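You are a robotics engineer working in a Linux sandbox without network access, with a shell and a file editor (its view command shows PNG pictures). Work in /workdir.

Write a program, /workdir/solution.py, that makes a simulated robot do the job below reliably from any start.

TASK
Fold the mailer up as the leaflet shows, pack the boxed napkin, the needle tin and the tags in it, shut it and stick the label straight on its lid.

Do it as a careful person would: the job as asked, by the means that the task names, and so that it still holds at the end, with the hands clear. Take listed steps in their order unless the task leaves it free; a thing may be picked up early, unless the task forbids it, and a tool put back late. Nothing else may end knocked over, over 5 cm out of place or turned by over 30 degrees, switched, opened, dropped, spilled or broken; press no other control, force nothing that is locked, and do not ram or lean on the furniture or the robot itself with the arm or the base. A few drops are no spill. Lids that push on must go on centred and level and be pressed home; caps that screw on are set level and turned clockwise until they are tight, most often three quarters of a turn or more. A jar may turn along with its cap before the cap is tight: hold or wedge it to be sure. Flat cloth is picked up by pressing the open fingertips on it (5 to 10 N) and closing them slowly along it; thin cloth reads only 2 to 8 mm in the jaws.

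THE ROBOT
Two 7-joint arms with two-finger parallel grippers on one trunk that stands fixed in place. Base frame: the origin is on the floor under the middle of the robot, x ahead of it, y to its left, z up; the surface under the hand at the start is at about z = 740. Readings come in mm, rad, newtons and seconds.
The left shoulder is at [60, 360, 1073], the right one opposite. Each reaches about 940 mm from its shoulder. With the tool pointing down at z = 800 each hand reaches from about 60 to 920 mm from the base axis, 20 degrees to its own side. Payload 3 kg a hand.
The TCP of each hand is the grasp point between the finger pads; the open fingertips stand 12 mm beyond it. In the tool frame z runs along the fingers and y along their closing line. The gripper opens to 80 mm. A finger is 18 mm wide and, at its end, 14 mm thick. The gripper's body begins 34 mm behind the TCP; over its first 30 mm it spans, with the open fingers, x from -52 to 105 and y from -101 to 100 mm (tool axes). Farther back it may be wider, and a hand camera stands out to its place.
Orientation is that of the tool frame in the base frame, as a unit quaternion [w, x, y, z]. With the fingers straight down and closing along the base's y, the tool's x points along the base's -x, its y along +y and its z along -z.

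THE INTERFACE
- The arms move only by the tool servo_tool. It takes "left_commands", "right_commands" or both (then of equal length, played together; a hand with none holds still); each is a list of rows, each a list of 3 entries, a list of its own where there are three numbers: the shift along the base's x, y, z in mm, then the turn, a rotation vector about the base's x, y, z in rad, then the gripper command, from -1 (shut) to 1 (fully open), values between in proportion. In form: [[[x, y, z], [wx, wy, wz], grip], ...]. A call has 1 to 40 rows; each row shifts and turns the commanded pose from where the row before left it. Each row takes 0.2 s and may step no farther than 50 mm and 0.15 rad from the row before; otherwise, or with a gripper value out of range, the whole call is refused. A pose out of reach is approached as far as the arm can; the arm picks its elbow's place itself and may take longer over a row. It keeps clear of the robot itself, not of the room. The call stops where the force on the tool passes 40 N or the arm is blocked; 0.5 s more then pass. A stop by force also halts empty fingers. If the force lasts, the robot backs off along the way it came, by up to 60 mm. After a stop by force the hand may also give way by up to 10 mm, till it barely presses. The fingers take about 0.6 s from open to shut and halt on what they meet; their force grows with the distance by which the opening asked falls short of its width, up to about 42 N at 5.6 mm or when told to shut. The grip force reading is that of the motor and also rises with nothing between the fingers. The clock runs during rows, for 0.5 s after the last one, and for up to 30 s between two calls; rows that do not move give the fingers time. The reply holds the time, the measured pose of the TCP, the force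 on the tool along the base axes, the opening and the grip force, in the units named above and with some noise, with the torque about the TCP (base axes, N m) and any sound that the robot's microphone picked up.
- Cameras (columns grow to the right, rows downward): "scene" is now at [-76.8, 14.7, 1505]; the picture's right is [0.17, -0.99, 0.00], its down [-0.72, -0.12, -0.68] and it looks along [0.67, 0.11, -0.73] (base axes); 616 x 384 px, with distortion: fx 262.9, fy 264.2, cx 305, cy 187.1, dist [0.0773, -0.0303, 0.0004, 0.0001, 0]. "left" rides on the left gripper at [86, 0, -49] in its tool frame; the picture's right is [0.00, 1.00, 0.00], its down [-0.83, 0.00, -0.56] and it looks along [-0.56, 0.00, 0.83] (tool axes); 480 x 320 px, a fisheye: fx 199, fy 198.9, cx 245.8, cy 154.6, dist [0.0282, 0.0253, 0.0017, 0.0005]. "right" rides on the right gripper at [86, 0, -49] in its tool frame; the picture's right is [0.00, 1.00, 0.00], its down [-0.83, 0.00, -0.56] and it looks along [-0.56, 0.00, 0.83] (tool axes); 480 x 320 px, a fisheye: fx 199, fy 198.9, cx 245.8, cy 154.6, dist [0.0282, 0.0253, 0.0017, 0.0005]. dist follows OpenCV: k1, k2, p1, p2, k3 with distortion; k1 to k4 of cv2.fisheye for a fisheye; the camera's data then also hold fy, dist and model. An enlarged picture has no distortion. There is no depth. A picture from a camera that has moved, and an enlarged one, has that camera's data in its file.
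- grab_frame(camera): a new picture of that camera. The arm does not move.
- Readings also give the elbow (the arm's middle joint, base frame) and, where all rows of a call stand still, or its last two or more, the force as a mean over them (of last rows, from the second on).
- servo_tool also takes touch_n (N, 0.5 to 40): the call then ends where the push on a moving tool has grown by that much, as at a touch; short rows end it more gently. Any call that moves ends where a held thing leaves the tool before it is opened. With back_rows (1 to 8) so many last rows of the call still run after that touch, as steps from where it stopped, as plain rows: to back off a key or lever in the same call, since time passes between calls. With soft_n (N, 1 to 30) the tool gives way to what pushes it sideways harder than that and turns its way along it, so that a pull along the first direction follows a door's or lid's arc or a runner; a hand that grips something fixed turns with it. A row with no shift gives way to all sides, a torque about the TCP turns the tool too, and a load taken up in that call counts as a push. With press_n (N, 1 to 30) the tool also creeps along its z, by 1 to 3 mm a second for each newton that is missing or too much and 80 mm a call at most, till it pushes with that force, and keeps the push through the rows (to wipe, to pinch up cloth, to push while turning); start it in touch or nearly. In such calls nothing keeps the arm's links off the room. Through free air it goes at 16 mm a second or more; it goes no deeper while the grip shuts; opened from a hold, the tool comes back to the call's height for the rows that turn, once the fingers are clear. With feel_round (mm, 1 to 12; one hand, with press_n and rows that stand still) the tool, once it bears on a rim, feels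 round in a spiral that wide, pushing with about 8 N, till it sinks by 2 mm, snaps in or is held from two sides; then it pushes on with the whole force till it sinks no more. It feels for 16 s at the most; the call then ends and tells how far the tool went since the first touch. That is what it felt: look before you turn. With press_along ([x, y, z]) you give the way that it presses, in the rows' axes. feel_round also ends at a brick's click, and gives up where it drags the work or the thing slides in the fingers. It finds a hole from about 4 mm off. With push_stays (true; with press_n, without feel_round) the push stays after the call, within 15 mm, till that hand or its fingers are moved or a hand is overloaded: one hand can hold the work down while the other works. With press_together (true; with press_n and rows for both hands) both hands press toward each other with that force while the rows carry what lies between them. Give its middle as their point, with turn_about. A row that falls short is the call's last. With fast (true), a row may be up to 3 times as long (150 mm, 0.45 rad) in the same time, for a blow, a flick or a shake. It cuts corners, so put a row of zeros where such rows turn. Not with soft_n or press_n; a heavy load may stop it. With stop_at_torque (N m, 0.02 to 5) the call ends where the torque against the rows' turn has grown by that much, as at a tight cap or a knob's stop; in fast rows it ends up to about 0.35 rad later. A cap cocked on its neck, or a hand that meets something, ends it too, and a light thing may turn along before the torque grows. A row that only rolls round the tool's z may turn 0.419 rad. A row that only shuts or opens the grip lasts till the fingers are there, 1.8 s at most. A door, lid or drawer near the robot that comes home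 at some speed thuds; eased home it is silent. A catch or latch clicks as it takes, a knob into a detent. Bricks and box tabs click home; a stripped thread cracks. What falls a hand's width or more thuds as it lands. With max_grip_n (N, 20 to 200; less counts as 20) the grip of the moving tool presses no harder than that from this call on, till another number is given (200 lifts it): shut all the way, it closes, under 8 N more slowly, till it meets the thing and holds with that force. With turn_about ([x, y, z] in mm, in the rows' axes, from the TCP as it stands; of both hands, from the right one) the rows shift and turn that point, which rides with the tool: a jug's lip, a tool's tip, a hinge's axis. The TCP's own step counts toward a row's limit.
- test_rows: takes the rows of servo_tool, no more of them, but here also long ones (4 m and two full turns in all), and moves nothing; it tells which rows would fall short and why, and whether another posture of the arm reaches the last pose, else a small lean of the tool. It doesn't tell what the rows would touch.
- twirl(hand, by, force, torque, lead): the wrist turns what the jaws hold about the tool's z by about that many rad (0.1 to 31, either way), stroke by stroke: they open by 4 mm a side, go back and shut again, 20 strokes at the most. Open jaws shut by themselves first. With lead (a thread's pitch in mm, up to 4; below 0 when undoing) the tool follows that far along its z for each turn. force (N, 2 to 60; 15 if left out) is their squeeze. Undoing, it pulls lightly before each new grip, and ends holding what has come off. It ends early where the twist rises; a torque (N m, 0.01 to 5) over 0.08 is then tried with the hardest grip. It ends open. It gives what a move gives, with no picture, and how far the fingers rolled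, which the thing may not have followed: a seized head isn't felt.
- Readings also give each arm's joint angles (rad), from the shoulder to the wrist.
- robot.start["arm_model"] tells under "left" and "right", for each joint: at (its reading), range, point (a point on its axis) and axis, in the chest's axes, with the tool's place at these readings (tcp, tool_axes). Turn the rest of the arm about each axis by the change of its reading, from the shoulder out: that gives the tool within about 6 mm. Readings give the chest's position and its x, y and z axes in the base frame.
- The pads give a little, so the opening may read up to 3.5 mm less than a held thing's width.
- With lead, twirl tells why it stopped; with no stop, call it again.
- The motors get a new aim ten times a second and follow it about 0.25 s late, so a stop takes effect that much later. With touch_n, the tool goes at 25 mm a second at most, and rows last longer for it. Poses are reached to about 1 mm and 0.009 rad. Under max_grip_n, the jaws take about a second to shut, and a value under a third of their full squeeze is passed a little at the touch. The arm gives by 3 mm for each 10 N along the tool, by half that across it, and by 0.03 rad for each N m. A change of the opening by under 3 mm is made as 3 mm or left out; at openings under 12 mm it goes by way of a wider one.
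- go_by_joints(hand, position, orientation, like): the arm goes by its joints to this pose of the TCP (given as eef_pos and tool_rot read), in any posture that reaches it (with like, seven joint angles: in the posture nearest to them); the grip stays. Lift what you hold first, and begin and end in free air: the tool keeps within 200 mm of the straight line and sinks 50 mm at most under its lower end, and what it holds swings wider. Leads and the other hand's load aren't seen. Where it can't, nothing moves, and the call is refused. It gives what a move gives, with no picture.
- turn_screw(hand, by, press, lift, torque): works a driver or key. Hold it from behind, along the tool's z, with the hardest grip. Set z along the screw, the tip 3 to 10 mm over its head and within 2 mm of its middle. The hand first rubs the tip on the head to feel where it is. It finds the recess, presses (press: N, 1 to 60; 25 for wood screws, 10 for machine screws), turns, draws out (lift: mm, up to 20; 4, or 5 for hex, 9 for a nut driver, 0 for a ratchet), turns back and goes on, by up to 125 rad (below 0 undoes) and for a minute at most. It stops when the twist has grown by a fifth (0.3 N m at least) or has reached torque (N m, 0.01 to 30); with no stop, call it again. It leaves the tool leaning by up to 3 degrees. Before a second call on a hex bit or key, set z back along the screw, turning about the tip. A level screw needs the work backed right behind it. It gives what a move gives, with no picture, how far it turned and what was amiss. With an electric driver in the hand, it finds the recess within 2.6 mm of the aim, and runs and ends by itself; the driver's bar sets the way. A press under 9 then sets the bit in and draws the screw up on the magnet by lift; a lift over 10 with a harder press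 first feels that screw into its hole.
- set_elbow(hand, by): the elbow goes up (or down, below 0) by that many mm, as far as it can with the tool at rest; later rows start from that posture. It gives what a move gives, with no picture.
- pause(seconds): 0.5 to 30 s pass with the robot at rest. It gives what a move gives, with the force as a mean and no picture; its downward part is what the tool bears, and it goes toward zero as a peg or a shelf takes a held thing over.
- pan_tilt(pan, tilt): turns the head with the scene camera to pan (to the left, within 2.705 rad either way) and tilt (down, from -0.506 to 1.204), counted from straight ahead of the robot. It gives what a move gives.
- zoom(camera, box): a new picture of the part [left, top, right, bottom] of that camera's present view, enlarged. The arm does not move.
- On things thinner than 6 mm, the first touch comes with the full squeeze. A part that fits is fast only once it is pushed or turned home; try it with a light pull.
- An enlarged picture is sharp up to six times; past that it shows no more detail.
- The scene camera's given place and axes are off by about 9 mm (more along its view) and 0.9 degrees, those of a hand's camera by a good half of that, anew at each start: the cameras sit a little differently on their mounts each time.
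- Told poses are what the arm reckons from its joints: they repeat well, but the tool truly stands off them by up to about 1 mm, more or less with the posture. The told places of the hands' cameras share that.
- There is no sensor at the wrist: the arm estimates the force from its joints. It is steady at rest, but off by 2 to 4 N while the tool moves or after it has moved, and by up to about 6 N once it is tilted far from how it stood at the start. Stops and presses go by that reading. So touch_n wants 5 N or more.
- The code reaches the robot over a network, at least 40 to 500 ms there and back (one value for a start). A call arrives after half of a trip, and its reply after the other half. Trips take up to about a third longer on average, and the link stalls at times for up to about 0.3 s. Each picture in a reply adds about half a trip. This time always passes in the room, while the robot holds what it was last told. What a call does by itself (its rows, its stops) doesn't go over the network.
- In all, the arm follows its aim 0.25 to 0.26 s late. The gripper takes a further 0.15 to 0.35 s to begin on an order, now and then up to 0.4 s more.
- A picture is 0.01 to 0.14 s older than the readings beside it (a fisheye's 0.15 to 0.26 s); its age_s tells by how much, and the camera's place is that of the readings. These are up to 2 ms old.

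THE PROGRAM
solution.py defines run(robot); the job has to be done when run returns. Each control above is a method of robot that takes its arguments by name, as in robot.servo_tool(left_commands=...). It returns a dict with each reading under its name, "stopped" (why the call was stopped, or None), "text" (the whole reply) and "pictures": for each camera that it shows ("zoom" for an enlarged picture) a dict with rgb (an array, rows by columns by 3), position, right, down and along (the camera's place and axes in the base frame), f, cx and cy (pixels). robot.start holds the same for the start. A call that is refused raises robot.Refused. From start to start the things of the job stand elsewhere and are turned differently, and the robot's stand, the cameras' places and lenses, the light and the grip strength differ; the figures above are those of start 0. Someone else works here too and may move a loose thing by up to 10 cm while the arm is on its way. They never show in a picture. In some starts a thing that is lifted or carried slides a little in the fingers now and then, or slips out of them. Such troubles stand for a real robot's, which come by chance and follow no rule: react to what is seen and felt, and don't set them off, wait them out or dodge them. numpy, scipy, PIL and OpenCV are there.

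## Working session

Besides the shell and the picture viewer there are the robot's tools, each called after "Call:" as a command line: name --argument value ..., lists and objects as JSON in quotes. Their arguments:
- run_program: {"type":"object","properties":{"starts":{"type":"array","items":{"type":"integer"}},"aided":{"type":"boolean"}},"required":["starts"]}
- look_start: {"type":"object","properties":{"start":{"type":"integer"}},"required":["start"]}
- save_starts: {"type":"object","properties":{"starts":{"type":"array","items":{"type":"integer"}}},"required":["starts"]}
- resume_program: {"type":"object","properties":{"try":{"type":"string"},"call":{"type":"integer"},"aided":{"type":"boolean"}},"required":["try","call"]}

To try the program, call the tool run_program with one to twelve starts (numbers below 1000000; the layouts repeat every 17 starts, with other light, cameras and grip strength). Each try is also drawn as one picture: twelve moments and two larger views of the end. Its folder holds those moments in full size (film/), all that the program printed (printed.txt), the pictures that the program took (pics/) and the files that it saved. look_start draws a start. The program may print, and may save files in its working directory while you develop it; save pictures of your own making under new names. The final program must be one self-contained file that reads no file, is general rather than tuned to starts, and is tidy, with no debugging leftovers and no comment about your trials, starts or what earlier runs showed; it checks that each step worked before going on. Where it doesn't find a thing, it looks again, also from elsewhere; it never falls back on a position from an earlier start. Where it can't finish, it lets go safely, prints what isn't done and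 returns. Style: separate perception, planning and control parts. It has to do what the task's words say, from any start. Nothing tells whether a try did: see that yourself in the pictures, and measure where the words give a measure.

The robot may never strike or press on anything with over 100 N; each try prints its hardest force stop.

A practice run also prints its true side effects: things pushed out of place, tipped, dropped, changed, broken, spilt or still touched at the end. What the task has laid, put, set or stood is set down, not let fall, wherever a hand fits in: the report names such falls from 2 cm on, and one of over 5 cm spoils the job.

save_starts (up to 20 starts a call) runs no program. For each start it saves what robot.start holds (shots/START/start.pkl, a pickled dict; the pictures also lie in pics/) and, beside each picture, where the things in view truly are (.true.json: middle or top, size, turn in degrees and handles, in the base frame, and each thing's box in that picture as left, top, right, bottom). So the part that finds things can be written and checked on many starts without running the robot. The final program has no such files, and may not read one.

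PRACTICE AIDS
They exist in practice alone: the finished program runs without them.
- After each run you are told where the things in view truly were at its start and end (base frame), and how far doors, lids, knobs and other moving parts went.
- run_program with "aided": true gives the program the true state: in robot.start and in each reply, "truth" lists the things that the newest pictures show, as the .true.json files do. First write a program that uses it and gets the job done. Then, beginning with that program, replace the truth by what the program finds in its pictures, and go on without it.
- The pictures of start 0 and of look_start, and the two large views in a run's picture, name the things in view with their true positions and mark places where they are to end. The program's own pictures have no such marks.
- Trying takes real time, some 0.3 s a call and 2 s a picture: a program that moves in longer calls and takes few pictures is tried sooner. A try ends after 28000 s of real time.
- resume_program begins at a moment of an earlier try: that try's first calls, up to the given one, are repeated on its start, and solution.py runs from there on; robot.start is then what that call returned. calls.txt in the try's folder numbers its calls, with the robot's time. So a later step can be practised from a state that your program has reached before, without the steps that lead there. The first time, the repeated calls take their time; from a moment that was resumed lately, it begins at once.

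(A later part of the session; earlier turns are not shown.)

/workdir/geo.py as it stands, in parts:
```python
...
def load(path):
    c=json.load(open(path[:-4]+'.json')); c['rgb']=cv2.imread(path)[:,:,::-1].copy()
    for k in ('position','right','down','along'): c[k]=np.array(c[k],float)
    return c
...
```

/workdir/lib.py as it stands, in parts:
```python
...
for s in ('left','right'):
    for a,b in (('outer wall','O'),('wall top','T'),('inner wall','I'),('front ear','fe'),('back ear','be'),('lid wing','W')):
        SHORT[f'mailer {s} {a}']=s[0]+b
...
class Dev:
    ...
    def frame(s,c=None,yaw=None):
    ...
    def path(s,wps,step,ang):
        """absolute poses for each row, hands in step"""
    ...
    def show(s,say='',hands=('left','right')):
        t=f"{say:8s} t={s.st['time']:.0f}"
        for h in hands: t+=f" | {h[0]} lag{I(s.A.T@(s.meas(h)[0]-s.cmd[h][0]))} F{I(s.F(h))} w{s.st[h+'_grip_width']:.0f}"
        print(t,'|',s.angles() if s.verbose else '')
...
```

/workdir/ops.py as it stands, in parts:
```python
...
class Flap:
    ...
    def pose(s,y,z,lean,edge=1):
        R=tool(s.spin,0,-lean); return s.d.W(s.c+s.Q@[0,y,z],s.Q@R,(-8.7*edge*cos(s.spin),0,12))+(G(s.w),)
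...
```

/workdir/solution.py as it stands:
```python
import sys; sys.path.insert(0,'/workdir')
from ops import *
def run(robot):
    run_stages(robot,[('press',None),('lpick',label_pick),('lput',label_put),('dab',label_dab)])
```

View /workdir/view/s.png

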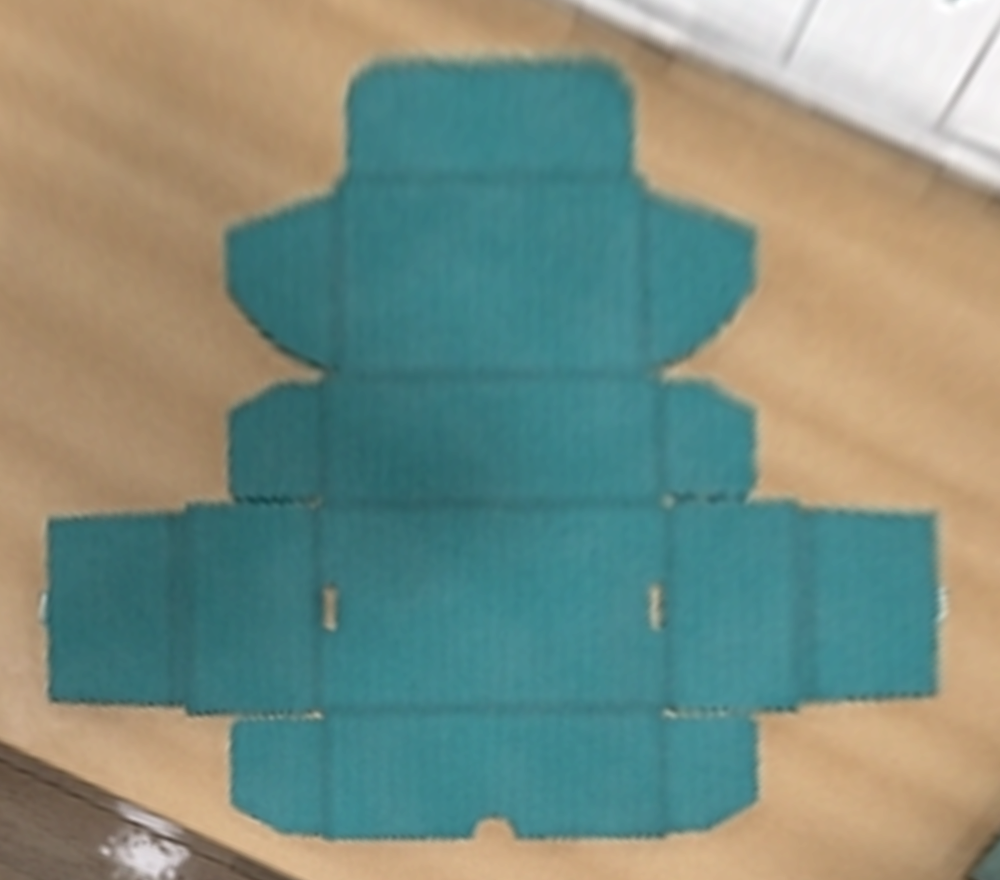

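```bash
mkdir -p /workdir/src && cd /workdir/src && cat > p1_geometry.py <<'E'
"""Fold a roll-end mailer, pack three things in it, shut it and label it.

Lengths are in mm and angles in degrees. The mailer's frame lies on the table
under the middle of its base, with x toward its right wall and y toward its lid.
"""
import itertools
import re
from typing import NamedTuple

import cv2
import numpy as np
from scipy.optimize import least_squares
from scipy.spatial.transform import Rotation


class Trouble(Exception):
    """A step did not work."""


# =============================================================================
# Geometry and the shapes of the things
# =============================================================================

TABLE_Z = 740.0
HANDS = ("left", "right")


def sin(angle):
    return np.sin(np.radians(angle))


def cos(angle):
    return np.cos(np.radians(angle))


def wrap(angle, period=360.0):
    return (angle + period / 2) % period - period / 2


def unit(vectors):
    return vectors / np.maximum(np.linalg.norm(vectors, axis=-1, keepdims=True), 1e-9)


def turn(axis, angle):
    return cv2.Rodrigues(np.radians(angle) * np.array(axis, float))[0]


def rx(angle):
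    return turn((1, 0, 0), angle)


def ry(angle):
    return turn((0, 1, 0), angle)


def rz(angle):
    return turn((0, 0, 1), angle)


def grid(*axes):
    """Every combination of the given values, one to a row."""
    return np.stack(np.meshgrid(*axes, indexing="ij"), -1).reshape(-1, len(axes)).astype(float)


class Pose(NamedTuple):
    """Where a hand's TCP is, how it is turned and how far it is open (None: as before)."""

    position: np.ndarray
    axes: np.ndarray
    width: float = None

    def shifted(self, x=0.0, y=0.0, z=0.0):
        return self._replace(position=self.position + (x, y, z))

    def raised(self, z):
        return self.shifted(z=z)

    def drawn_back(self, distance):
        return self._replace(position=self.position - distance * self.axes[:, 2])

    def opened(self, width):
        return self._replace(width=width)


class Frame(NamedTuple):
    """A place and heading on the table."""

    x: float
    y: float
    yaw: float

    @property
    def origin(self):
        return np.array([self.x, self.y, TABLE_Z])

    @property
    def axes(self):
        return rz(self.yaw)

    def to_base(self, points):
        return self.origin + np.asarray(points, float) @ self.axes.T

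    def to_local(self, points):
        return (np.asarray(points, float) - self.origin) @ self.axes

    def place(self, pose):
        return Pose(self.to_base(pose.position), self.axes @ pose.axes, pose.width)

    def local(self, pose):
        return Pose(self.to_local(pose.position), self.axes.T @ pose.axes, pose.width)

    def moved(self, x, y, yaw=0.0):
        return Frame(*self.to_base((x, y, 0))[:2], self.yaw + yaw)

    def toward(self, other, share):
        return Frame(self.x + share * (other.x - self.x), self.y + share * (other.y - self.y),
                     self.yaw + share * wrap(other.yaw - self.yaw))

    def offset(self, other, radius=150.0):
        """How far apart the two frames put points within the radius."""
        return np.hypot(self.x - other.x, self.y - other.y) + radius * abs(np.radians(wrap(self.yaw - other.yaw)))


def to_base_all(frames, points):
    """The points as each row (x, y, yaw) of frames places them."""
    x, y, yaw = np.asarray(frames, float).T[:, :, None]
    px, py, pz = np.asarray(points, float).T
    return np.stack([x + cos(yaw) * px - sin(yaw) * py, y + sin(yaw) * px + cos(yaw) * py, 0 * x + TABLE_Z + pz], -1)


class Block(NamedTuple):
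    """An upright box about the origin of a frame."""

    frame: Frame
    length: float
    width: float
    bottom: float
    top: float

    def corners(self):
        return self.frame.to_base(grid((-self.length / 2, self.length / 2), (-self.width / 2, self.width / 2),
                                       (self.bottom, self.top)))

    def distance(self, points):
        half = np.array([self.length, self.width, self.top - self.bottom]) / 2
        beyond = np.abs(self.frame.to_local(points) - (0, 0, self.bottom + half[2])) - half
        return np.linalg.norm(np.maximum(beyond, 0), axis=-1) + np.minimum(beyond.max(-1), 0)


def rim_samples(polygon, spacing):
    """Points along a convex polygon, and its outward direction at each."""
    polygon = np.array(polygon, float)
    points, outward = [], []
    for start, end in zip(polygon, np.roll(polygon, -1, 0)):
        count = max(1, round(np.linalg.norm(end - start) / spacing))
        normal = unit((end - start)[::-1] * (1, -1))
        normal *= np.sign(normal @ (start - polygon.mean(0)))
        points += [start + (end - start) * (k + 0.5) / count for k in range(count)]
        outward += [normal] * count
    return np.array(points), np.array(outward)


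class Panel(NamedTuple):
    parent: str
    crease: tuple
    axis: tuple
    outline: list


def mailer_panels():
    def mirrored(points, sx=1, sy=1):
        return [(sx * x, sy * y) for x, y in points]

    def across(half):
        return half + mirrored(half[::-1], sx=-1)

    def along(half):
        return half + mirrored(half[::-1], sy=-1)

    ear = [(85, 54.5), (132, 54.5), (132, 98.5), (108, 113.5), (85, 113.5)]
    wing = [(77, 120), (99, 129), (119, 144), (133, 163), (133, 190), (77, 212)]
    panels = {
        "base": Panel(None, (0, 0), (1, 0, 0), across([(88.2, -51.5), (88.2, 51.5)])),
        "front": Panel("base", (0, -51.5), (-1, 0, 0), across([(85, -116.5), (85, -51.5)])),
        "back": Panel("base", (0, 51.5), (1, 0, 0), across([(85, 51.5), (85, 116.5)])),
        "lid": Panel("back", (0, 116.5), (1, 0, 0), across([(77, 116.5), (77, 216.4)])),
        "tuck": Panel("lid", (0, 216.4), (1, 0, 0), across([(73, 216.4), (73, 258), (68, 271), (55, 276)])),
    }
    for sign, side in ((-1, "left"), (1, "right")):
        for name, parent, x, outline in (
                ("front ear", "front", 85, mirrored(ear, sy=-1)),
                ("back ear", "back", 85, ear),
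                ("wing", "lid", 77, wing),
                ("outer", "base", 88.2, along([(88.2, 53), (153.5, 53)])),
                ("top", side + " outer", 153.5, along([(153.5, 50), (160.3, 50)])),
                ("inner", side + " top", 160.3, along([(160.3, 48), (223.5, 45)]))):
            panels[f"{side} {name}"] = Panel(parent, (sign * x, 0), (0, -sign, 0), mirrored(outline, sx=sign))
    return panels


class Mailer:
    """The card's panels, hinged at their creases. Folds are angles by panel name."""

    CARD = 3.0
    PANELS = mailer_panels()
    SAMPLES = [rim_samples(panel.outline, 7.0) for panel in PANELS.values()]
    RIM = np.concatenate([points for points, _ in SAMPLES])
    OUTWARD = np.concatenate([outward for _, outward in SAMPLES])
    OWNER = np.concatenate([[k] * len(points) for k, (points, _) in enumerate(SAMPLES)])

    def __init__(self, folds):
        placed = {None: (np.array([0, 0, self.CARD / 2]), np.eye(3))}
        for name, panel in self.PANELS.items():
            origin, axes = placed[panel.parent]
            crease = np.array([*panel.crease, 0.0])
            fold = turn(panel.axis, folds.get(name, 0.0))
            placed[name] = origin + axes @ (crease - fold @ crease), axes @ fold
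        self.origins, self.axes = (np.array([placed[name][k] for name in self.PANELS]) for k in (0, 1))

    def points(self, owners, flat, height=0.0):
        """Where points of the flat blank have come to."""
        flat = np.column_stack([flat, np.broadcast_to(height, len(flat))])
        return self.origins[owners] + np.einsum("nij,nj->ni", self.axes[owners], flat)

    def rim(self, outside=0.0, height=0.0):
        return self.points(self.OWNER, self.RIM + outside * self.OUTWARD, height)

    @classmethod
    def belongs(cls, *names):
        return np.isin(cls.OWNER, [list(cls.PANELS).index(name) for name in names])
E
cat > p2_perception.py <<'E'


# =============================================================================
# Perception
# =============================================================================

TEAL, WOOD = 0.13, -0.06


class View:
    """A picture, its camera and the error with which that camera is mounted."""

    def __init__(self, camera, picture, mounts, whole=None):
        self.camera, self.picture, self.mounts = camera, picture, mounts
        self.axes = np.array([picture["right"], picture["down"], picture["along"]])
        self.carrier = self.axes if whole is None else whole.axes
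        red, green, blue = cv2.split(picture["rgb"].astype(np.float32))
        self.shape = red.shape
        self.light = (red + green + blue) / 3
        self.cyan = (green + blue) / 2 - red
        total = cv2.GaussianBlur(3 * self.light, (0, 0), 0.7) + 12
        self.teal = cv2.GaussianBlur(self.cyan, (0, 0), 0.7) / total
        self.yellow = cv2.GaussianBlur((red + green) / 2 - blue, (0, 0), 0.7) / total

    @property
    def position(self):
        return self.picture["position"] + self.mounts[self.camera][:3] @ self.carrier

    def project(self, points):
        tilt = turn(self.mounts[self.camera][3:] @ self.carrier, 1.0)
        x, y, z = np.moveaxis((np.asarray(points, float) - self.position) @ tilt @ self.axes.T, -1, 0)
        lens = self.picture
        if lens.get("model") == "fisheye":
            radius = np.maximum(np.hypot(x, y), 1e-9)
            angle = np.minimum(np.arctan2(radius, z), 1.7)
            scale = angle * np.polyval([*lens["dist"][3::-1], 1], angle ** 2) / radius
            a, b = x * scale, y * scale
        else:
            a, b = (np.clip(v / np.maximum(z, 1.0), -1.5, 1.5) for v in (x, y))
            if lens.get("dist") is not None:
                k1, k2, p1, p2, k3 = lens["dist"]
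                r2 = a * a + b * b
                scale = np.polyval([k3, k2, k1, 1], r2)
                a, b = (a * scale + 2 * p1 * a * b + p2 * (r2 + 2 * a * a),
                        b * scale + 2 * p2 * a * b + p1 * (r2 + 2 * b * b))
        return np.stack([lens["f"] * a + lens["cx"], lens.get("fy", lens["f"]) * b + lens["cy"]], -1)

    def scale(self, points):
        """Pixels to a millimetre at the points."""
        return self.picture["f"] / np.linalg.norm(points - self.position, axis=-1)

    @staticmethod
    def read(image, pixels):
        """The image's values at the pixels, and 0 outside it."""
        flat = pixels.reshape(-1, 2).astype(np.float32)
        rows = np.resize(flat, (len(flat) // 1024 + 1, 1024, 2))
        return cv2.remap(image, rows, None, cv2.INTER_LINEAR).ravel()[:len(flat)].reshape(pixels.shape[:-1])

    def cover(self, polygons):
        """A mask of the pixels that polygons in space cover."""
        mask = np.zeros(self.shape, np.float32)
        for polygon in polygons:
            cv2.fillPoly(mask, [np.round(self.project(polygon) * 16).astype(np.int32)], 1.0, shift=4)
        return mask

    def verdict(self, points):
        """1 where the card's colour shows at the points, -1 for the table's, else 0."""
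        teal = self.read(self.teal, self.project(points))
        return (teal > TEAL) * 1.0 - (teal < WOOD)


class Outline:
    """The mailer's silhouette as one view ought to show it, matched with the edges that it does show."""

    def __init__(self, view, frame, folds, reach):
        mailer = Mailer(folds)
        faces = np.array([frame.to_base(mailer.rim(height=k * Mailer.CARD / 2)) for k in (-1, 1)])
        pixels = view.project(faces)
        middle = view.project(frame.to_base(mailer.rim()))
        ahead = mailer.points(Mailer.OWNER, Mailer.RIM + Mailer.OUTWARD[:, ::-1] * (1, -1))
        normal = unit(view.project(frame.to_base(ahead)) - middle)[:, ::-1] * (1, -1)
        outward = view.project(frame.to_base(mailer.rim(outside=1.0))) - middle
        normal *= np.sign((normal * outward).sum(1))[:, None]
        face = (pixels * normal).sum(-1).argmax(0)
        pixels = pixels[face, np.arange(len(face))]
        scale = view.scale(faces[0])
        cover = view.cover(rim[Mailer.OWNER == k] for rim in faces for k in range(len(Mailer.PANELS)))

        def beside(image, steps):
            return view.read(image, pixels[:, None] + normal[:, None] * steps[..., None])

        margin = np.maximum(3.0, 3.5 * scale)[:, None]
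        free = beside(cover, margin * (0.7, 1.5)).max(1) < 0.5
        inner, outer = beside(view.teal, margin * (-1, 1)).T
        self.wrong = free & ((inner < WOOD) & (beside(cover, -1.5 * margin)[:, 0] > 0.5) | (outer > TEAL))
        self.right = free & (inner > TEAL) & (outer < WOOD)

        span = int(reach * scale.max()) + 6
        steps = np.arange(-span, span + 1.0)[None]
        teal, cyan = beside(view.teal, steps), beside(view.cyan, steps)
        edge = ((teal[:, :-7] > TEAL) & (teal[:, 1:-6] > TEAL) & (teal[:, 6:-1] < WOOD) & (teal[:, 7:] < WOOD)
                & (cyan[:, 3:-4] + cyan[:, 3:-4] >= cyan[:, :-7] + cyan[:, 7:])
                & (cyan[:, 4:-3] + cyan[:, 4:-3] < cyan[:, :-7] + cyan[:, 7:]))
        first = np.where(edge, np.abs(steps[:, 3:-4] + 0.5), np.inf).argmin(1)
        window = np.take_along_axis(cyan, first[:, None] + np.arange(8), 1)
        high, low = window[:, :2].mean(1), window[:, 6:].mean(1)
        gap = steps[0, first] + 1.5 + (window[:, 2:6] - low[:, None]).sum(1) / np.maximum(high - low, 1.0)
        self.found = free & edge.any(1) & (np.abs(gap) < reach * scale + 1.0)

        self.view, self.normal = view, normal[self.found]
        self.height = ((face - 0.5) * Mailer.CARD)[self.found]
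        self.edge = ((pixels * normal).sum(1) + gap)[self.found]
        self.noise = np.hypot(0.35, 0.5 * scale[self.found])

    def errors(self, frame, mailer):
        points = mailer.points(Mailer.OWNER[self.found], Mailer.RIM[self.found], self.height)
        return ((self.view.project(frame.to_base(points)) * self.normal).sum(1) - self.edge) / self.noise


class Sighting(NamedTuple):
    """The mailer as it was seen: how many outline points agree, and the share that do not."""

    frame: Frame
    folds: dict
    support: int
    misfit: float

    @property
    def trusted(self):
        return self.support >= 25 and self.misfit < 0.2


def fit_mailer(views, frame, folds, loose=None, calibrate=(), reaches=(14, 9, 5, 3)):
    """Fit the mailer's place to the views; also the folds in loose (name: spread) and the named cameras' mounts."""
    loose, mounts = loose or {}, views[0].mounts
    prior = np.array([*frame, *(folds.get(name, 0.0) for name in loose), *np.zeros(6 * len(calibrate))])
    spread = np.array([8, 8, 3, *loose.values(), *np.tile([4, 4, 4, 0.5, 0.5, 0.5], len(calibrate))])
    guess = np.concatenate([prior[:3 + len(loose)], *(mounts[camera] for camera in calibrate)])

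    def unpack(values):
        mounts.update(zip(calibrate, values[3 + len(loose):].reshape(-1, 6)))
        return Frame(*values[:3]), {**folds, **dict(zip(loose, values[3:]))}

    def errors(values, outlines, tolerance):
        place, angles = unpack(values)
        mailer = Mailer(angles)
        seen = np.concatenate([outline.errors(place, mailer) for outline in outlines])
        return np.concatenate([tolerance * np.arcsinh(seen / tolerance), (values - prior) / spread])

    for reach in reaches:
        outlines = [Outline(view, *unpack(guess), reach) for view in views]
        guess = least_squares(errors, guess, args=(outlines, reach / 3), x_scale=spread, max_nfev=6).x
    place, angles = unpack(guess)
    outlines = [Outline(view, place, angles, reaches[-1]) for view in views]
    right, wrong = sum(o.right.sum() for o in outlines), sum(o.wrong.sum() for o in outlines)
    return Sighting(place, angles, right, wrong / max(right + wrong, 1))


def search_mailer(views, folds, frames):
    """The row of frames that best puts the mailer's outline between teal and table."""
    mailer = Mailer(folds)
    inside, outside = mailer.rim(outside=-9.0)[::4], mailer.rim(outside=12.0)[::2]
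    score = np.zeros(len(frames))
    for view in views:
        typical = Frame(*np.median(frames, 0))
        rim = typical.to_base(mailer.rim())
        cover = view.cover(rim[Mailer.OWNER == k] for k in range(len(Mailer.PANELS)))
        around = outside[view.read(cover, view.project(typical.to_base(outside))) < 0.5]
        for part in np.array_split(np.arange(len(frames)), len(frames) // 2000 + 1):
            score[part] += view.verdict(to_base_all(frames[part], inside)).mean(1)
            score[part] -= view.verdict(to_base_all(frames[part], around)).sum(1) / max(len(around), 1)
    return Frame(*frames[score.argmax()])


def find_blank(view):
    """The flat blank anywhere on the table, or None."""
    cells = grid(np.arange(250, 1050, 10), np.arange(-600, 750, 10), [TABLE_Z])
    teal = (view.verdict(cells) > 0).reshape(80, -1).astype(np.uint8)
    count, _, stats, centres = cv2.connectedComponentsWithStats(cv2.erode(teal, np.ones((5, 5))))
    if count < 2:
        return None
    column, row = centres[1 + stats[1:, cv2.CC_STAT_AREA].argmax()]
    near = np.arange(-108, 109, 12)
    coarse = search_mailer([view], {}, grid(250 + 10 * row + near, -600 + 10 * column + near, np.arange(-180, 180, 6)))
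    sighting = fit_mailer([view], coarse, {}, reaches=(25, 18, 12, 8))
    return sighting.frame if sighting.support >= 60 and sighting.misfit < 0.35 else None
E
cd /workdir; cat > build.sh <<'E'
#!/bin/sh
# build.sh [dev]: concatenate the parts into solution.py
cd /workdir; cat src/p[0-9]*.py > prog.py; cp prog.py solution.py
[ "$1" = dev ] && cat >> solution.py <<'X'


exec(compile(open('/workdir/dev.py').read(), '/workdir/dev.py', 'exec'))
X
python3 -m py_compile solution.py
E
chmod +x build.sh; cp solution.py old_solution.py; ./build.sh; cat > /tmp/t1.py <<'E'
import sys; sys.path.insert(0,'/workdir')
from prog import *
import pickle,json,time
np.set_printoptions(precision=1,suppress=True,linewidth=200)
res=[]
for s in range(17):
    st=pickle.load(open(f'/workdir/shots/{s}/start.pkl','rb')); mounts={k:np.zeros(6) for k in ('scene','left','right')}
    m=[t for k in ('left','right','scene') for t in json.load(open(f'/workdir/shots/{s}/pics/000_{k}.true.json'))['things'] if t['name']=='mailer'][0]
    V=[View(k,st['pictures'][k],mounts) for k in mounts]; t=time.time()
    f=find_blank(V[0]); t1=time.time()-t
    if f is None: print(s,'none'); continue
    g=fit_mailer(V,f,{},calibrate=tuple(mounts),reaches=(25,14,8,5,3))
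    T=np.array([*m['centre'][:2],m['yaw']])
    print(s,np.array(f)-T,np.array(g.frame)-T,g.support,round(g.misfit,2),mounts['left'],'%.1f %.1f'%(t1,time.time()-t-t1))
    for v in V[1:]:
        o=Outline(v,g.frame,{},3); e=np.full(len(o.found),np.nan); e[o.found]=-o.errors(g.frame,Mailer({}))*o.noise/v.scale(g.frame.to_base(Mailer({}).rim()))[o.found]
        if v.camera=='left': res.append(e)
e=np.nanmedian(res,0); n=np.isfinite(res).sum(0)
for k,name in enumerate(Mailer.PANELS):
    i=(Mailer.OWNER==k)&(n>4)
    if i.any(): print(name,e[i])
E
python3 /tmp/t1.py 2>&1 | grep -v Warn
```

```text
  e=np.nanmedian(res,0); n=np.isfinite(res).sum(0)
0 [32.8 -2.1 -1.1] [ 5.2 -1.3 -0.2] 536 0.0 [-5.   3.6  2.1 -0.4 -0.5  0.3] 0.3 0.3
1 [ 3.3 10.   0.3] [5.2 4.2 0.1] 561 0.0 [ 1.   4.  -5.6 -0.1  0.4 -0.5] 0.3 0.3
2 [ -8.9 -12.9  -0.5] [0.5 1.2 0.3] 588 0.01 [ 4.8  0.2  8.5 -0.5 -0.2 -0. ] 0.3 0.3
3 [1.1 6.4 0.5] [2.2 0.5 0.2] 457 0.0 [ 2.3  1.9 -2.6 -0.3  0.2  0.3] 0.3 0.3
4 [  5.9 -14.1   1. ] [1.5 0.5 0.9] 472 0.0 [ 4.4  5.  10.2 -0.5 -0.1 -0.5] 0.3 0.3
5 [15.9 12.7 -0.1] [ 3.5  1.8 -0.3] 628 0.0 [ 4.1  0.6  1.9 -0.1 -0.1  0.2] 0.3 0.3
6 [30.2 -2.6 -0.1] [12.8  0.8 -0.3] 633 0.0 [ 1.4  6.2  4.5 -0.4  0.4 -0. ] 0.3 0.3
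7 [-7.9  1.9  0.6] [-0.8  1.6  0.4] 600 0.0 [ 4.9  1.5  0.1 -0.2 -0.1 -0.3] 0.3 0.3
8 [41.8 18.3 -0. ] [12.2  8.7 -0.9] 357 0.19 [ 0.  0. -0. -0.  0.  0.] 0.3 0.3
9 [11.3 14.8 -0.2] [3.4 4.5 0.4] 623 0.0 [ 1.3  3.5  1.9 -0.4  0.1  0. ] 0.3 0.3
10 [9.7 3.1 0.5] [11.1 -3.1  0.2] 541 0.0 [ 3.1  7.5  6.  -0.  -0.3 -0.3] 0.3 0.3
11 [47.6 -5.6 -0.3] [13.   3.4 -0.2] 592 0.0 [-0.5  1.5 23.1 -0.4 -0.3  0.5] 0.3 0.3
12 [ 6.6  6.2 -0.3] [ 6.5  2.3 -0.1] 527 0.0 [  7.8   3.5 -11.8  -0.5  -0.1  -0. ] 0.3 0.3
13 [-8.5  3.5 -0.5] [ 0.4  4.2 -0.1] 567 0.0 [-0.8 -1.1 -5.6 -0.   0.5  0. ] 0.3 0.3
14 [ 0.3 -7.3  1.3] [ 4.3 -0.8  0.3] 561 0.0 [ 0.6  0.6  2.   0.   0.2 -0.5] 0.3 0.3
15 [-0.3  0.6  0.6] [6.6 3.8 0.6] 420 0.0 [ 6.   0.1 -5.5  0.   0.7  0.1] 0.3 0.3
16 [-5.8 -6.6  0.6] [-2.2  0.2 -0.1] 530 0.0 [  1.8 -10.    3.3  -0.1   0.1  -0.2] 0.3 0.3
front [-0.2 -0.3 -0.3 -0.3  0.  -0.2 -0.2 -0.3 -0.3 -0.4 -0.2 -0.2 -0.3 -0.3 -0.3 -0.3 -0.2 -0.3 -0.3 -0.4]
lid [1.  0.8]
tuck [ 0.9 -0.6 -0.6 -0.6 -0.6 -0.8 -0.9 -1.2 -1.  -0.4 -0.2  0.5  0.5  0.5  0.5  0.5  0.4  0.4  0.4  0.4  0.5  0.5  0.4  0.5  0.5 -0.2 -0.3 -1.  -1.2 -1.  -0.9 -0.8 -0.8 -0.8 -0.7  0.7]
left front ear [-0.9  0.4  0.3  0.3  0.4  0.3  0.3 -0.2 -0.3 -0.7 -0.3  0.5  1. ]
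left back ear [-0.7  0.6  0.5  0.6  0.6  0.5  0.4  0.2 -0.3 -0.5 -0.5 -0.3]
left wing [ 1.1  1.1  1.2  0.9  0.3 -0.4  0.3  0.3 -0.2  0.4  0.3 -0.4  0.5  0.5  0.4  0.  -0.3 -0.5 -0.6 -0.7 -0.5]
left outer [-0.7 -0.5 -0.7 -0.4 -0.4 -0.6]
left top [-1.1 -0.9]
left inner [ 0.5  0.5  0.4  0.6  0.7  0.6  0.7  0.6  0.4 -0.4 -0.2 -0.3 -0.3 -0.3  1.3  1.6  1.5 -0.3 -0.3 -0.3 -0.3 -0.3  0.8  0.8  0.7  0.7  0.7  0.6  0.6  0.7  0.6]
right front ear [-0.8  0.4  0.4  0.4  0.3  0.3  0.  -0.4 -0.6 -0.9 -0.5  0.2  0.8]
right back ear [-0.6  0.6  0.7  0.7  0.6  0.5  0.4  0.3 -0.3 -0.5 -0.4 -0.3]
right wing [ 1.7  1.3  1.4  1.1  0.5  0.3  0.6  0.6  0.4  0.5  0.5  0.   0.6  0.5  0.4  0.2 -0.4 -0.5 -0.6 -0.7 -0.5]
right outer [-0.5 -0.4 -0.5 -0.6 -0.6]
right top [-0.9 -0.7]
right inner [ 0.6  0.6  0.7  0.7  0.7  0.7  0.7  0.7  0.4 -0.4 -0.4 -0.4 -0.4 -0.3  1.3  1.5  1.2 -0.4 -0.5 -0.5 -0.5 -0.4  0.5  0.5  0.4  0.5  0.5  0.5  0.5  0.4]
```

```bash
cd /workdir/src && python3 - <<'E'
s=open('p1_geometry.py').read()
s=s.replace("ear = [(85, 54.5), (132, 54.5), (132, 98.5), (108, 113.5), (85, 113.5)]","ear = [(85, 54.5), (132.4, 54.5), (132.4, 98), (108, 113.4), (85, 113.4)]")
s=s.replace("wing = [(77, 120), (99, 129), (119, 144), (133, 163), (133, 190), (77, 212)]","wing = [(77, 118.5), (99, 128), (119, 143.5), (133.4, 163), (133.4, 190.4), (77, 211.2)]")
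s=s.replace("across([(73, 216.4), (73, 258), (68, 271), (55, 276)])","across([(72.3, 216.4), (72.3, 257), (67, 270.5), (55, 276.4)])")
s=s.replace("(88.2, 53), (153.5, 53)","(88.2, 52.5), (153.5, 52.5)").replace("(153.5, 50), (160.3, 50)","(153.5, 49), (160.3, 49)").replace("(160.3, 48), (223.5, 45)","(160.3, 48.6), (223.2, 45.6)")
open('p1_geometry.py','w').write(s)
E
cat > p3_planning.py <<'E'


# =============================================================================
# Planning: the hands and arms
# =============================================================================

TIP = (0.0, 0.0, 12.0)
FINGER_HALF, FINGER_THICK = 8.7, 14.0
FINGERS_DOWN = np.array([[0.0, -1, 0], [-1, 0, 0], [0, 0, -1]])


def tool(spin=0.0, lean_x=0.0, lean_y=0.0):
    """Fingers down. At spin 0 they close along x and the camera looks toward y; the hand's body leans to x and y."""
    return rx(-lean_y) @ ry(lean_x) @ rz(spin) @ FINGERS_DOWN


def touching(point, axes, width=None, part=TIP):
    """The pose that puts a part of the hand (in tool axes) on the point."""
    return Pose(np.asarray(point, float) - axes @ np.asarray(part, float), axes, width)


def standing(point, axes, width=0.0):
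    """The pose that puts the lowest edge or corner of the fingertips on the point."""
    low = -np.sign(axes[2, :2]) * (np.abs(axes[2, :2]) > 0.03) * (FINGER_HALF, width / 2 + FINGER_THICK)
    return touching(point, axes, width, (*low, TIP[2]))


def hand_points(pose):
    """Points on the outside of a hand: fingers, body, back box, camera and wrist."""
    half = (pose.width or 0.0) / 2
    points = np.concatenate([
        grid((-9, 9), (-half - 14, -half, half, half + 14), (12, 0)),
        grid((-10, 10), (-half - 25, half + 25), (-15,)),
        grid((-23, 23), np.linspace(-101, 101, 9), (-34,)),
        grid((-30, 30), np.linspace(-101, 101, 5), (-52, -100)),
        grid((-54,), (-20, 20), (-47, -84)),
        grid((77, 110), (-15, 15), (-49, -85)),
        grid((-35, 35), (-35, 35), (-150, -220))])
    return pose.position + points @ pose.axes.T


class Arm:
    """An arm's kinematics, from the model that the robot gives."""

    def __init__(self, start, hand):
        model = start["arm_model"][hand]
        chest, axes = np.array(start["chest position"]), np.array(start["chest axes"])
        self.rest, self.limits = np.array(model["at"]), np.array(model["range"])
        self.points, self.axes = chest + np.array(model["point"]) @ axes, np.array(model["axis"]) @ axes
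        self.tcp, self.tool = chest + np.array(model["tcp"]) @ axes, (np.array(model["tool_axes"]) @ axes).T
        self.mirror = 1 if hand == "left" else -1
        self.shoulder, elbow, wrist = self.points[[1, 3, 5]]
        self.upper_arm, self.forearm = np.linalg.norm(elbow - self.shoulder), np.linalg.norm(wrist - elbow)
        self.hand_length = (self.tcp - wrist) @ self.tool[:, 2]
        self.wrist_offset = np.linalg.norm(np.cross(self.tcp - wrist, self.tool[:, 2]))

    def forward(self, angles):
        rotation, shift, points, axes = np.eye(3), np.zeros(3), [], []
        for point, axis, angle in zip(self.points, self.axes, np.degrees(angles - self.rest)):
            points.append(rotation @ point + shift)
            axes.append(rotation @ axis)
            step = turn(axis, angle)
            shift, rotation = shift + rotation @ (point - step @ point), rotation @ step
        return Pose(rotation @ self.tcp + shift, rotation @ self.tool), np.array(points), np.array(axes)

    def solve(self, pose, angles, margin=0.05):
        """Joint angles near the given ones that reach the pose, or None."""
        low, high = self.limits[:, 0] + margin, self.limits[:, 1] - margin
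        angles = np.clip(angles, low, high)
        for _ in range(40):
            now, points, axes = self.forward(angles)
            error = np.concatenate([(pose.position - now.position) / 300,
                                    cv2.Rodrigues(pose.axes @ now.axes.T)[0].ravel()])
            if np.abs(error).max() < 2e-3:
                return angles
            jacobian = np.hstack([np.cross(axes, now.position - points) / 300, axes]).T
            for _ in range(2):
                step = jacobian.T @ np.linalg.solve(jacobian @ jacobian.T + 2e-3 * np.eye(6), error)
                jacobian[:, (angles + step < low) | (angles + step > high)] = 0
            angles = np.clip(angles + step * min(1.0, 0.4 / max(np.abs(step).max(), 1e-9)), low, high)
        return None

    def upright(self, positions, axes):
        """With the elbow up: the distance from shoulder to wrist, the wrist's bend (as a sine) and its roll."""
        along = axes[..., 2]
        flange = positions - self.hand_length * along - self.shoulder
        forearm = unit(flange * (1, 1, 0))
        for _ in range(2):
            side = unit(forearm - (forearm * along).sum(-1, keepdims=True) * along)
            wrist = flange - self.wrist_offset * side
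            span = np.linalg.norm(wrist, axis=-1)
            corner = (span ** 2 + self.forearm ** 2 - self.upper_arm ** 2) / (2 * span * self.forearm)
            pitch = (np.arcsin(wrist[..., 2] / span) - np.arccos(np.clip(corner, -1, 1)))[..., None]
            forearm = np.cos(pitch) * unit(wrist * (1, 1, 0)) + np.sin(pitch) * np.array([0, 0, 1])
        roll = self.mirror * np.arctan2((side * axes[..., 1]).sum(-1), -(side * axes[..., 0]).sum(-1))
        middle = self.limits[6].mean()
        return span, (forearm * side).sum(-1), middle + wrap(roll - middle, 2 * np.pi)

    def strain(self, positions, axes):
        """0 for poses in easy reach, and over 1 where they get out of reach."""
        span, bend, roll = self.upright(positions, axes)
        roll_room = np.diff(self.limits[6])[0] / 2 - np.abs(roll - self.limits[6].mean())
        shortfalls = ((span - (self.upper_arm + self.forearm - 32)) / 25, (265 - span) / 35,
                      (0.25 - bend) / 0.2, (0.2 - roll_room) / 0.15)
        return sum(np.maximum(shortfall, 0) ** 2 for shortfall in shortfalls)

    def posture(self, pose):
        """Roughly the joint angles for the pose with the elbow up."""
        x, y, _ = pose.position - self.hand_length * pose.axes[:, 2] - self.shoulder
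        return np.array([-self.mirror * np.arctan2(y, x), 0.3, 0, 2.1, 0, 0.9, self.upright(*pose[:2])[2]])
E
cat > p6_control.py <<'E'


# =============================================================================
# Control: moving the hands
# =============================================================================

BASE = Frame(0.0, 0.0, 0.0)


class Motion:
    """Moves the hands through poses given in a work frame."""

    def __init__(self, robot):
        self.robot, self.state, self.frame = robot, robot.start, BASE
        self.arms = {hand: Arm(robot.start, hand) for hand in HANDS}
        self.aims = {hand: self.measured(hand).opened(min(80.0, self.width(hand))) for hand in HANDS}
        self.clicks = 0

    def call(self, control, **arguments):
        try:
            reply = getattr(self.robot, control)(**arguments)
        except self.robot.Refused as refusal:
            raise Trouble(f"{control} was refused: {refusal}") from None
        if "left_eef_pos" in reply:
            self.state = reply
        self.clicks += len(re.findall(r"heard:.*click", reply["text"]))
        return reply

    def measured(self, hand):
        w, x, y, z = self.state[hand + "_tool_rot"]
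        return Pose(np.array(self.state[hand + "_eef_pos"], float), Rotation.from_quat([x, y, z, w]).as_matrix())

    def width(self, hand):
        return self.state[hand + "_grip_width"]

    def force(self, hand):
        return np.array(self.state[hand + "_ft_force"]) @ self.frame.axes

    def aim(self, hand):
        return self.frame.local(self.aims[hand])

    def where(self, hand, part=TIP):
        pose = self.frame.local(self.measured(hand))
        return pose.position + pose.axes @ part

    def pause(self, seconds):
        self.call("pause", seconds=seconds)

    def _restart(self, hands=HANDS):
        for hand in hands:
            self.aims[hand] = self.measured(hand).opened(self.aims[hand].width)

    def _rows(self, goals, step, turn_step):
        """A pose for each row and hand, with the hands passing their goals in step."""
        rows = {hand: [self.aims[hand]] for hand in goals}
        for index in range(max(map(len, goals.values()))):
            legs = {}
            for hand, poses in goals.items():
                start, end = rows[hand][-1], poses[min(index, len(poses) - 1)]
                legs[hand] = (start, end.position - start.position,
                              Rotation.from_matrix(end.axes @ start.axes.T).as_rotvec(),
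                              0.0 if end.width is None else end.width - start.width)
            count = 1 + int(max(max(np.linalg.norm(shift) / step, np.linalg.norm(twist) / turn_step)
                                for _, shift, twist, _ in legs.values()) - 1e-6)
            for hand, (start, shift, twist, opening) in legs.items():
                rows[hand] += [Pose(start.position + share * shift, turn(np.degrees(twist), share) @ start.axes,
                                    start.width + share * opening) for share in np.arange(1, count + 1) / count]
        return {hand: poses[1:] for hand, poses in rows.items()}

    def _play(self, rows, **options):
        commands = {}
        for hand, poses in rows.items():
            commands[hand + "_commands"] = [
                [(end.position - start.position).tolist(),
                 Rotation.from_matrix(end.axes @ start.axes.T).as_rotvec().tolist(),
                 float(np.clip(end.width / 40 - 1, -1, 1))] for start, end in zip([self.aims[hand]] + poses, poses)]
        reply = self.call("servo_tool", **commands, **options)
        self.aims.update({hand: poses[-1] for hand, poses in rows.items()})
        if reply["stopped"]:
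            self._restart()
        return reply

    def go(self, moves, step=40.0, turn_step=0.14, retries=2):
        """Move each hand through its pose or poses, at up to step mm a row. A brief jolt is passed slowly."""
        rows = self._rows({hand: [self.frame.place(pose) for pose in (poses if isinstance(poses, list) else [poses])]
                           for hand, poses in moves.items()}, step, turn_step)
        done = 0
        while done < min(map(len, rows.values())):
            before = dict(self.aims)
            reply = self._play({hand: poses[done:done + 40] for hand, poses in rows.items()})
            if "out of reach" in reply["text"]:
                self._restart(moves)
                raise Trouble("a pose was out of reach")
            if not reply["stopped"]:
                done += 40
                continue
            row = re.search(r"stopped in row (\d+)", reply["text"])
            done += max(0, int(row[1]) - 2) if row else 0
            before.update({hand: poses[done] for hand, poses in rows.items()})
            for hand in rows:
                self.aims[hand] = self.aims[hand].opened(before[hand].width)
            if not (retries and row and "force" in reply["text"]) or not self._creep(before, moves):
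                raise Trouble(f"a move was stopped: {reply['stopped']}")
            retries -= 1
        if any(np.linalg.norm(self.measured(hand).position - self.aims[hand].position) > 16 for hand in moves):
            raise Trouble("a hand was held back")

    def _creep(self, poses, moving):
        """After a stop, ease the hands back to their poses, a holding hand first."""
        for hand in sorted(HANDS, key=lambda hand: hand in moving):
            if np.linalg.norm(poses[hand].position - self.aims[hand].position) < 25:
                if self._play({hand: self._rows({hand: [poses[hand]]}, 1.2, 0.14)[hand][:40]})["stopped"]:
                    return False
        return True

    def grip(self, hand, width):
        """Open or shut the fingers where they are, and wait for them."""
        self.go({hand: [self.aim(hand).opened(width)] * 4})

    def rise(self, hands, height, step=25.0):
        """Lift the hands straight up until no part of them is lower than the height."""
        lifts = {hand: height - hand_points(self.aim(hand))[:, 2].min() for hand in hands}
        moves = {hand: [self.aim(hand).raised(min(lift, 15)), self.aim(hand).raised(lift)]
                 for hand, lift in lifts.items() if lift > 2}
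        if moves:
            self.go(moves, step=step)

    def swing(self, hand, pose, posture=None):
        """Go to a pose in free air by the joints."""
        goal = self.frame.place(pose)
        x, y, z, w = Rotation.from_matrix(goal.axes).as_quat()
        like = self.arms[hand].posture(goal) if posture is None else posture
        reply = self.call("go_by_joints", hand=hand, position=goal.position.tolist(), orientation=[w, x, y, z],
                          like=like.tolist())
        self.aims[hand] = goal.opened(self.aims[hand].width)
        if reply["stopped"]:
            self._restart()
            raise Trouble(f"a swing was stopped: {reply['stopped']}")
E
cat > /workdir/dev.py <<'E'
import pickle, os
np.set_printoptions(precision=1, suppress=True, linewidth=200)
def run(robot):
    m=Motion(robot); mounts={k:np.zeros(6) for k in ('scene','left','right')}; log=[]
    def grab(cam,**kw):
        r=m.call('zoom' if kw else 'grab_frame',camera=cam,**kw); p=r['pictures']['zoom' if kw else cam]; log.append((cam,bool(kw),p,r.get('truth'))); return p
    f=find_blank(View('scene',robot.start['pictures']['scene'],mounts)); print(f)
    c=f.to_base((0,50,0))
    park={'left':touching((400,640,290),tool(-90)),'right':touching((400,-560,290),tool(-90))}
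    for h in HANDS: m.swing(h,park[h])
    m.pause(0.5); p=grab('scene'); v=View('scene',p,mounts); u=v.project(c); grab('scene',box=[int(u[0]-110),int(u[1]-70),int(u[0]+110),int(u[1]+70)])
    for h,views in (('left',[(-170,(0,130),250),(-90,(-90,0),170),(-10,(0,-70),220),(-90,(-10,60),300)]),('right',[(0,(-30,-190),240),(-60,(-110,-110),170),(-120,(-100,-150),280)])):
        for spin,(dx,dy),z in views:
            ps=touching((c[0]+dx,c[1]+dy,z),tool(spin)); g=BASE.place(ps); a=m.arms[h]
            try: m.swing(h,ps)
            except Trouble as e: print(h,spin,e); continue
            print(h,spin,'strain %.1f'%a.strain(*g[:2]),'q7 %.2f %.2f'%(a.posture(g)[6],m.state[h+'_joint angles'][6]),'fk',a.forward(np.array(m.state[h+'_joint angles']))[0].position-g.position,'t',m.state['time'])
            m.pause(0.5); grab(h)
        if h=='left': m.swing(h,park[h])
    for spin,(x,y),z in ((-90,(540,-180),290),(0,(620,-300),230),(180,(620,-80),230)):
        m.swing('right',touching((x,y,z),tool(spin))); m.pause(0.5); grab('right')
    pickle.dump(log,open('survey.pkl','wb'))
E
cd /workdir; ./build.sh dev
```

```text
(no output)
```

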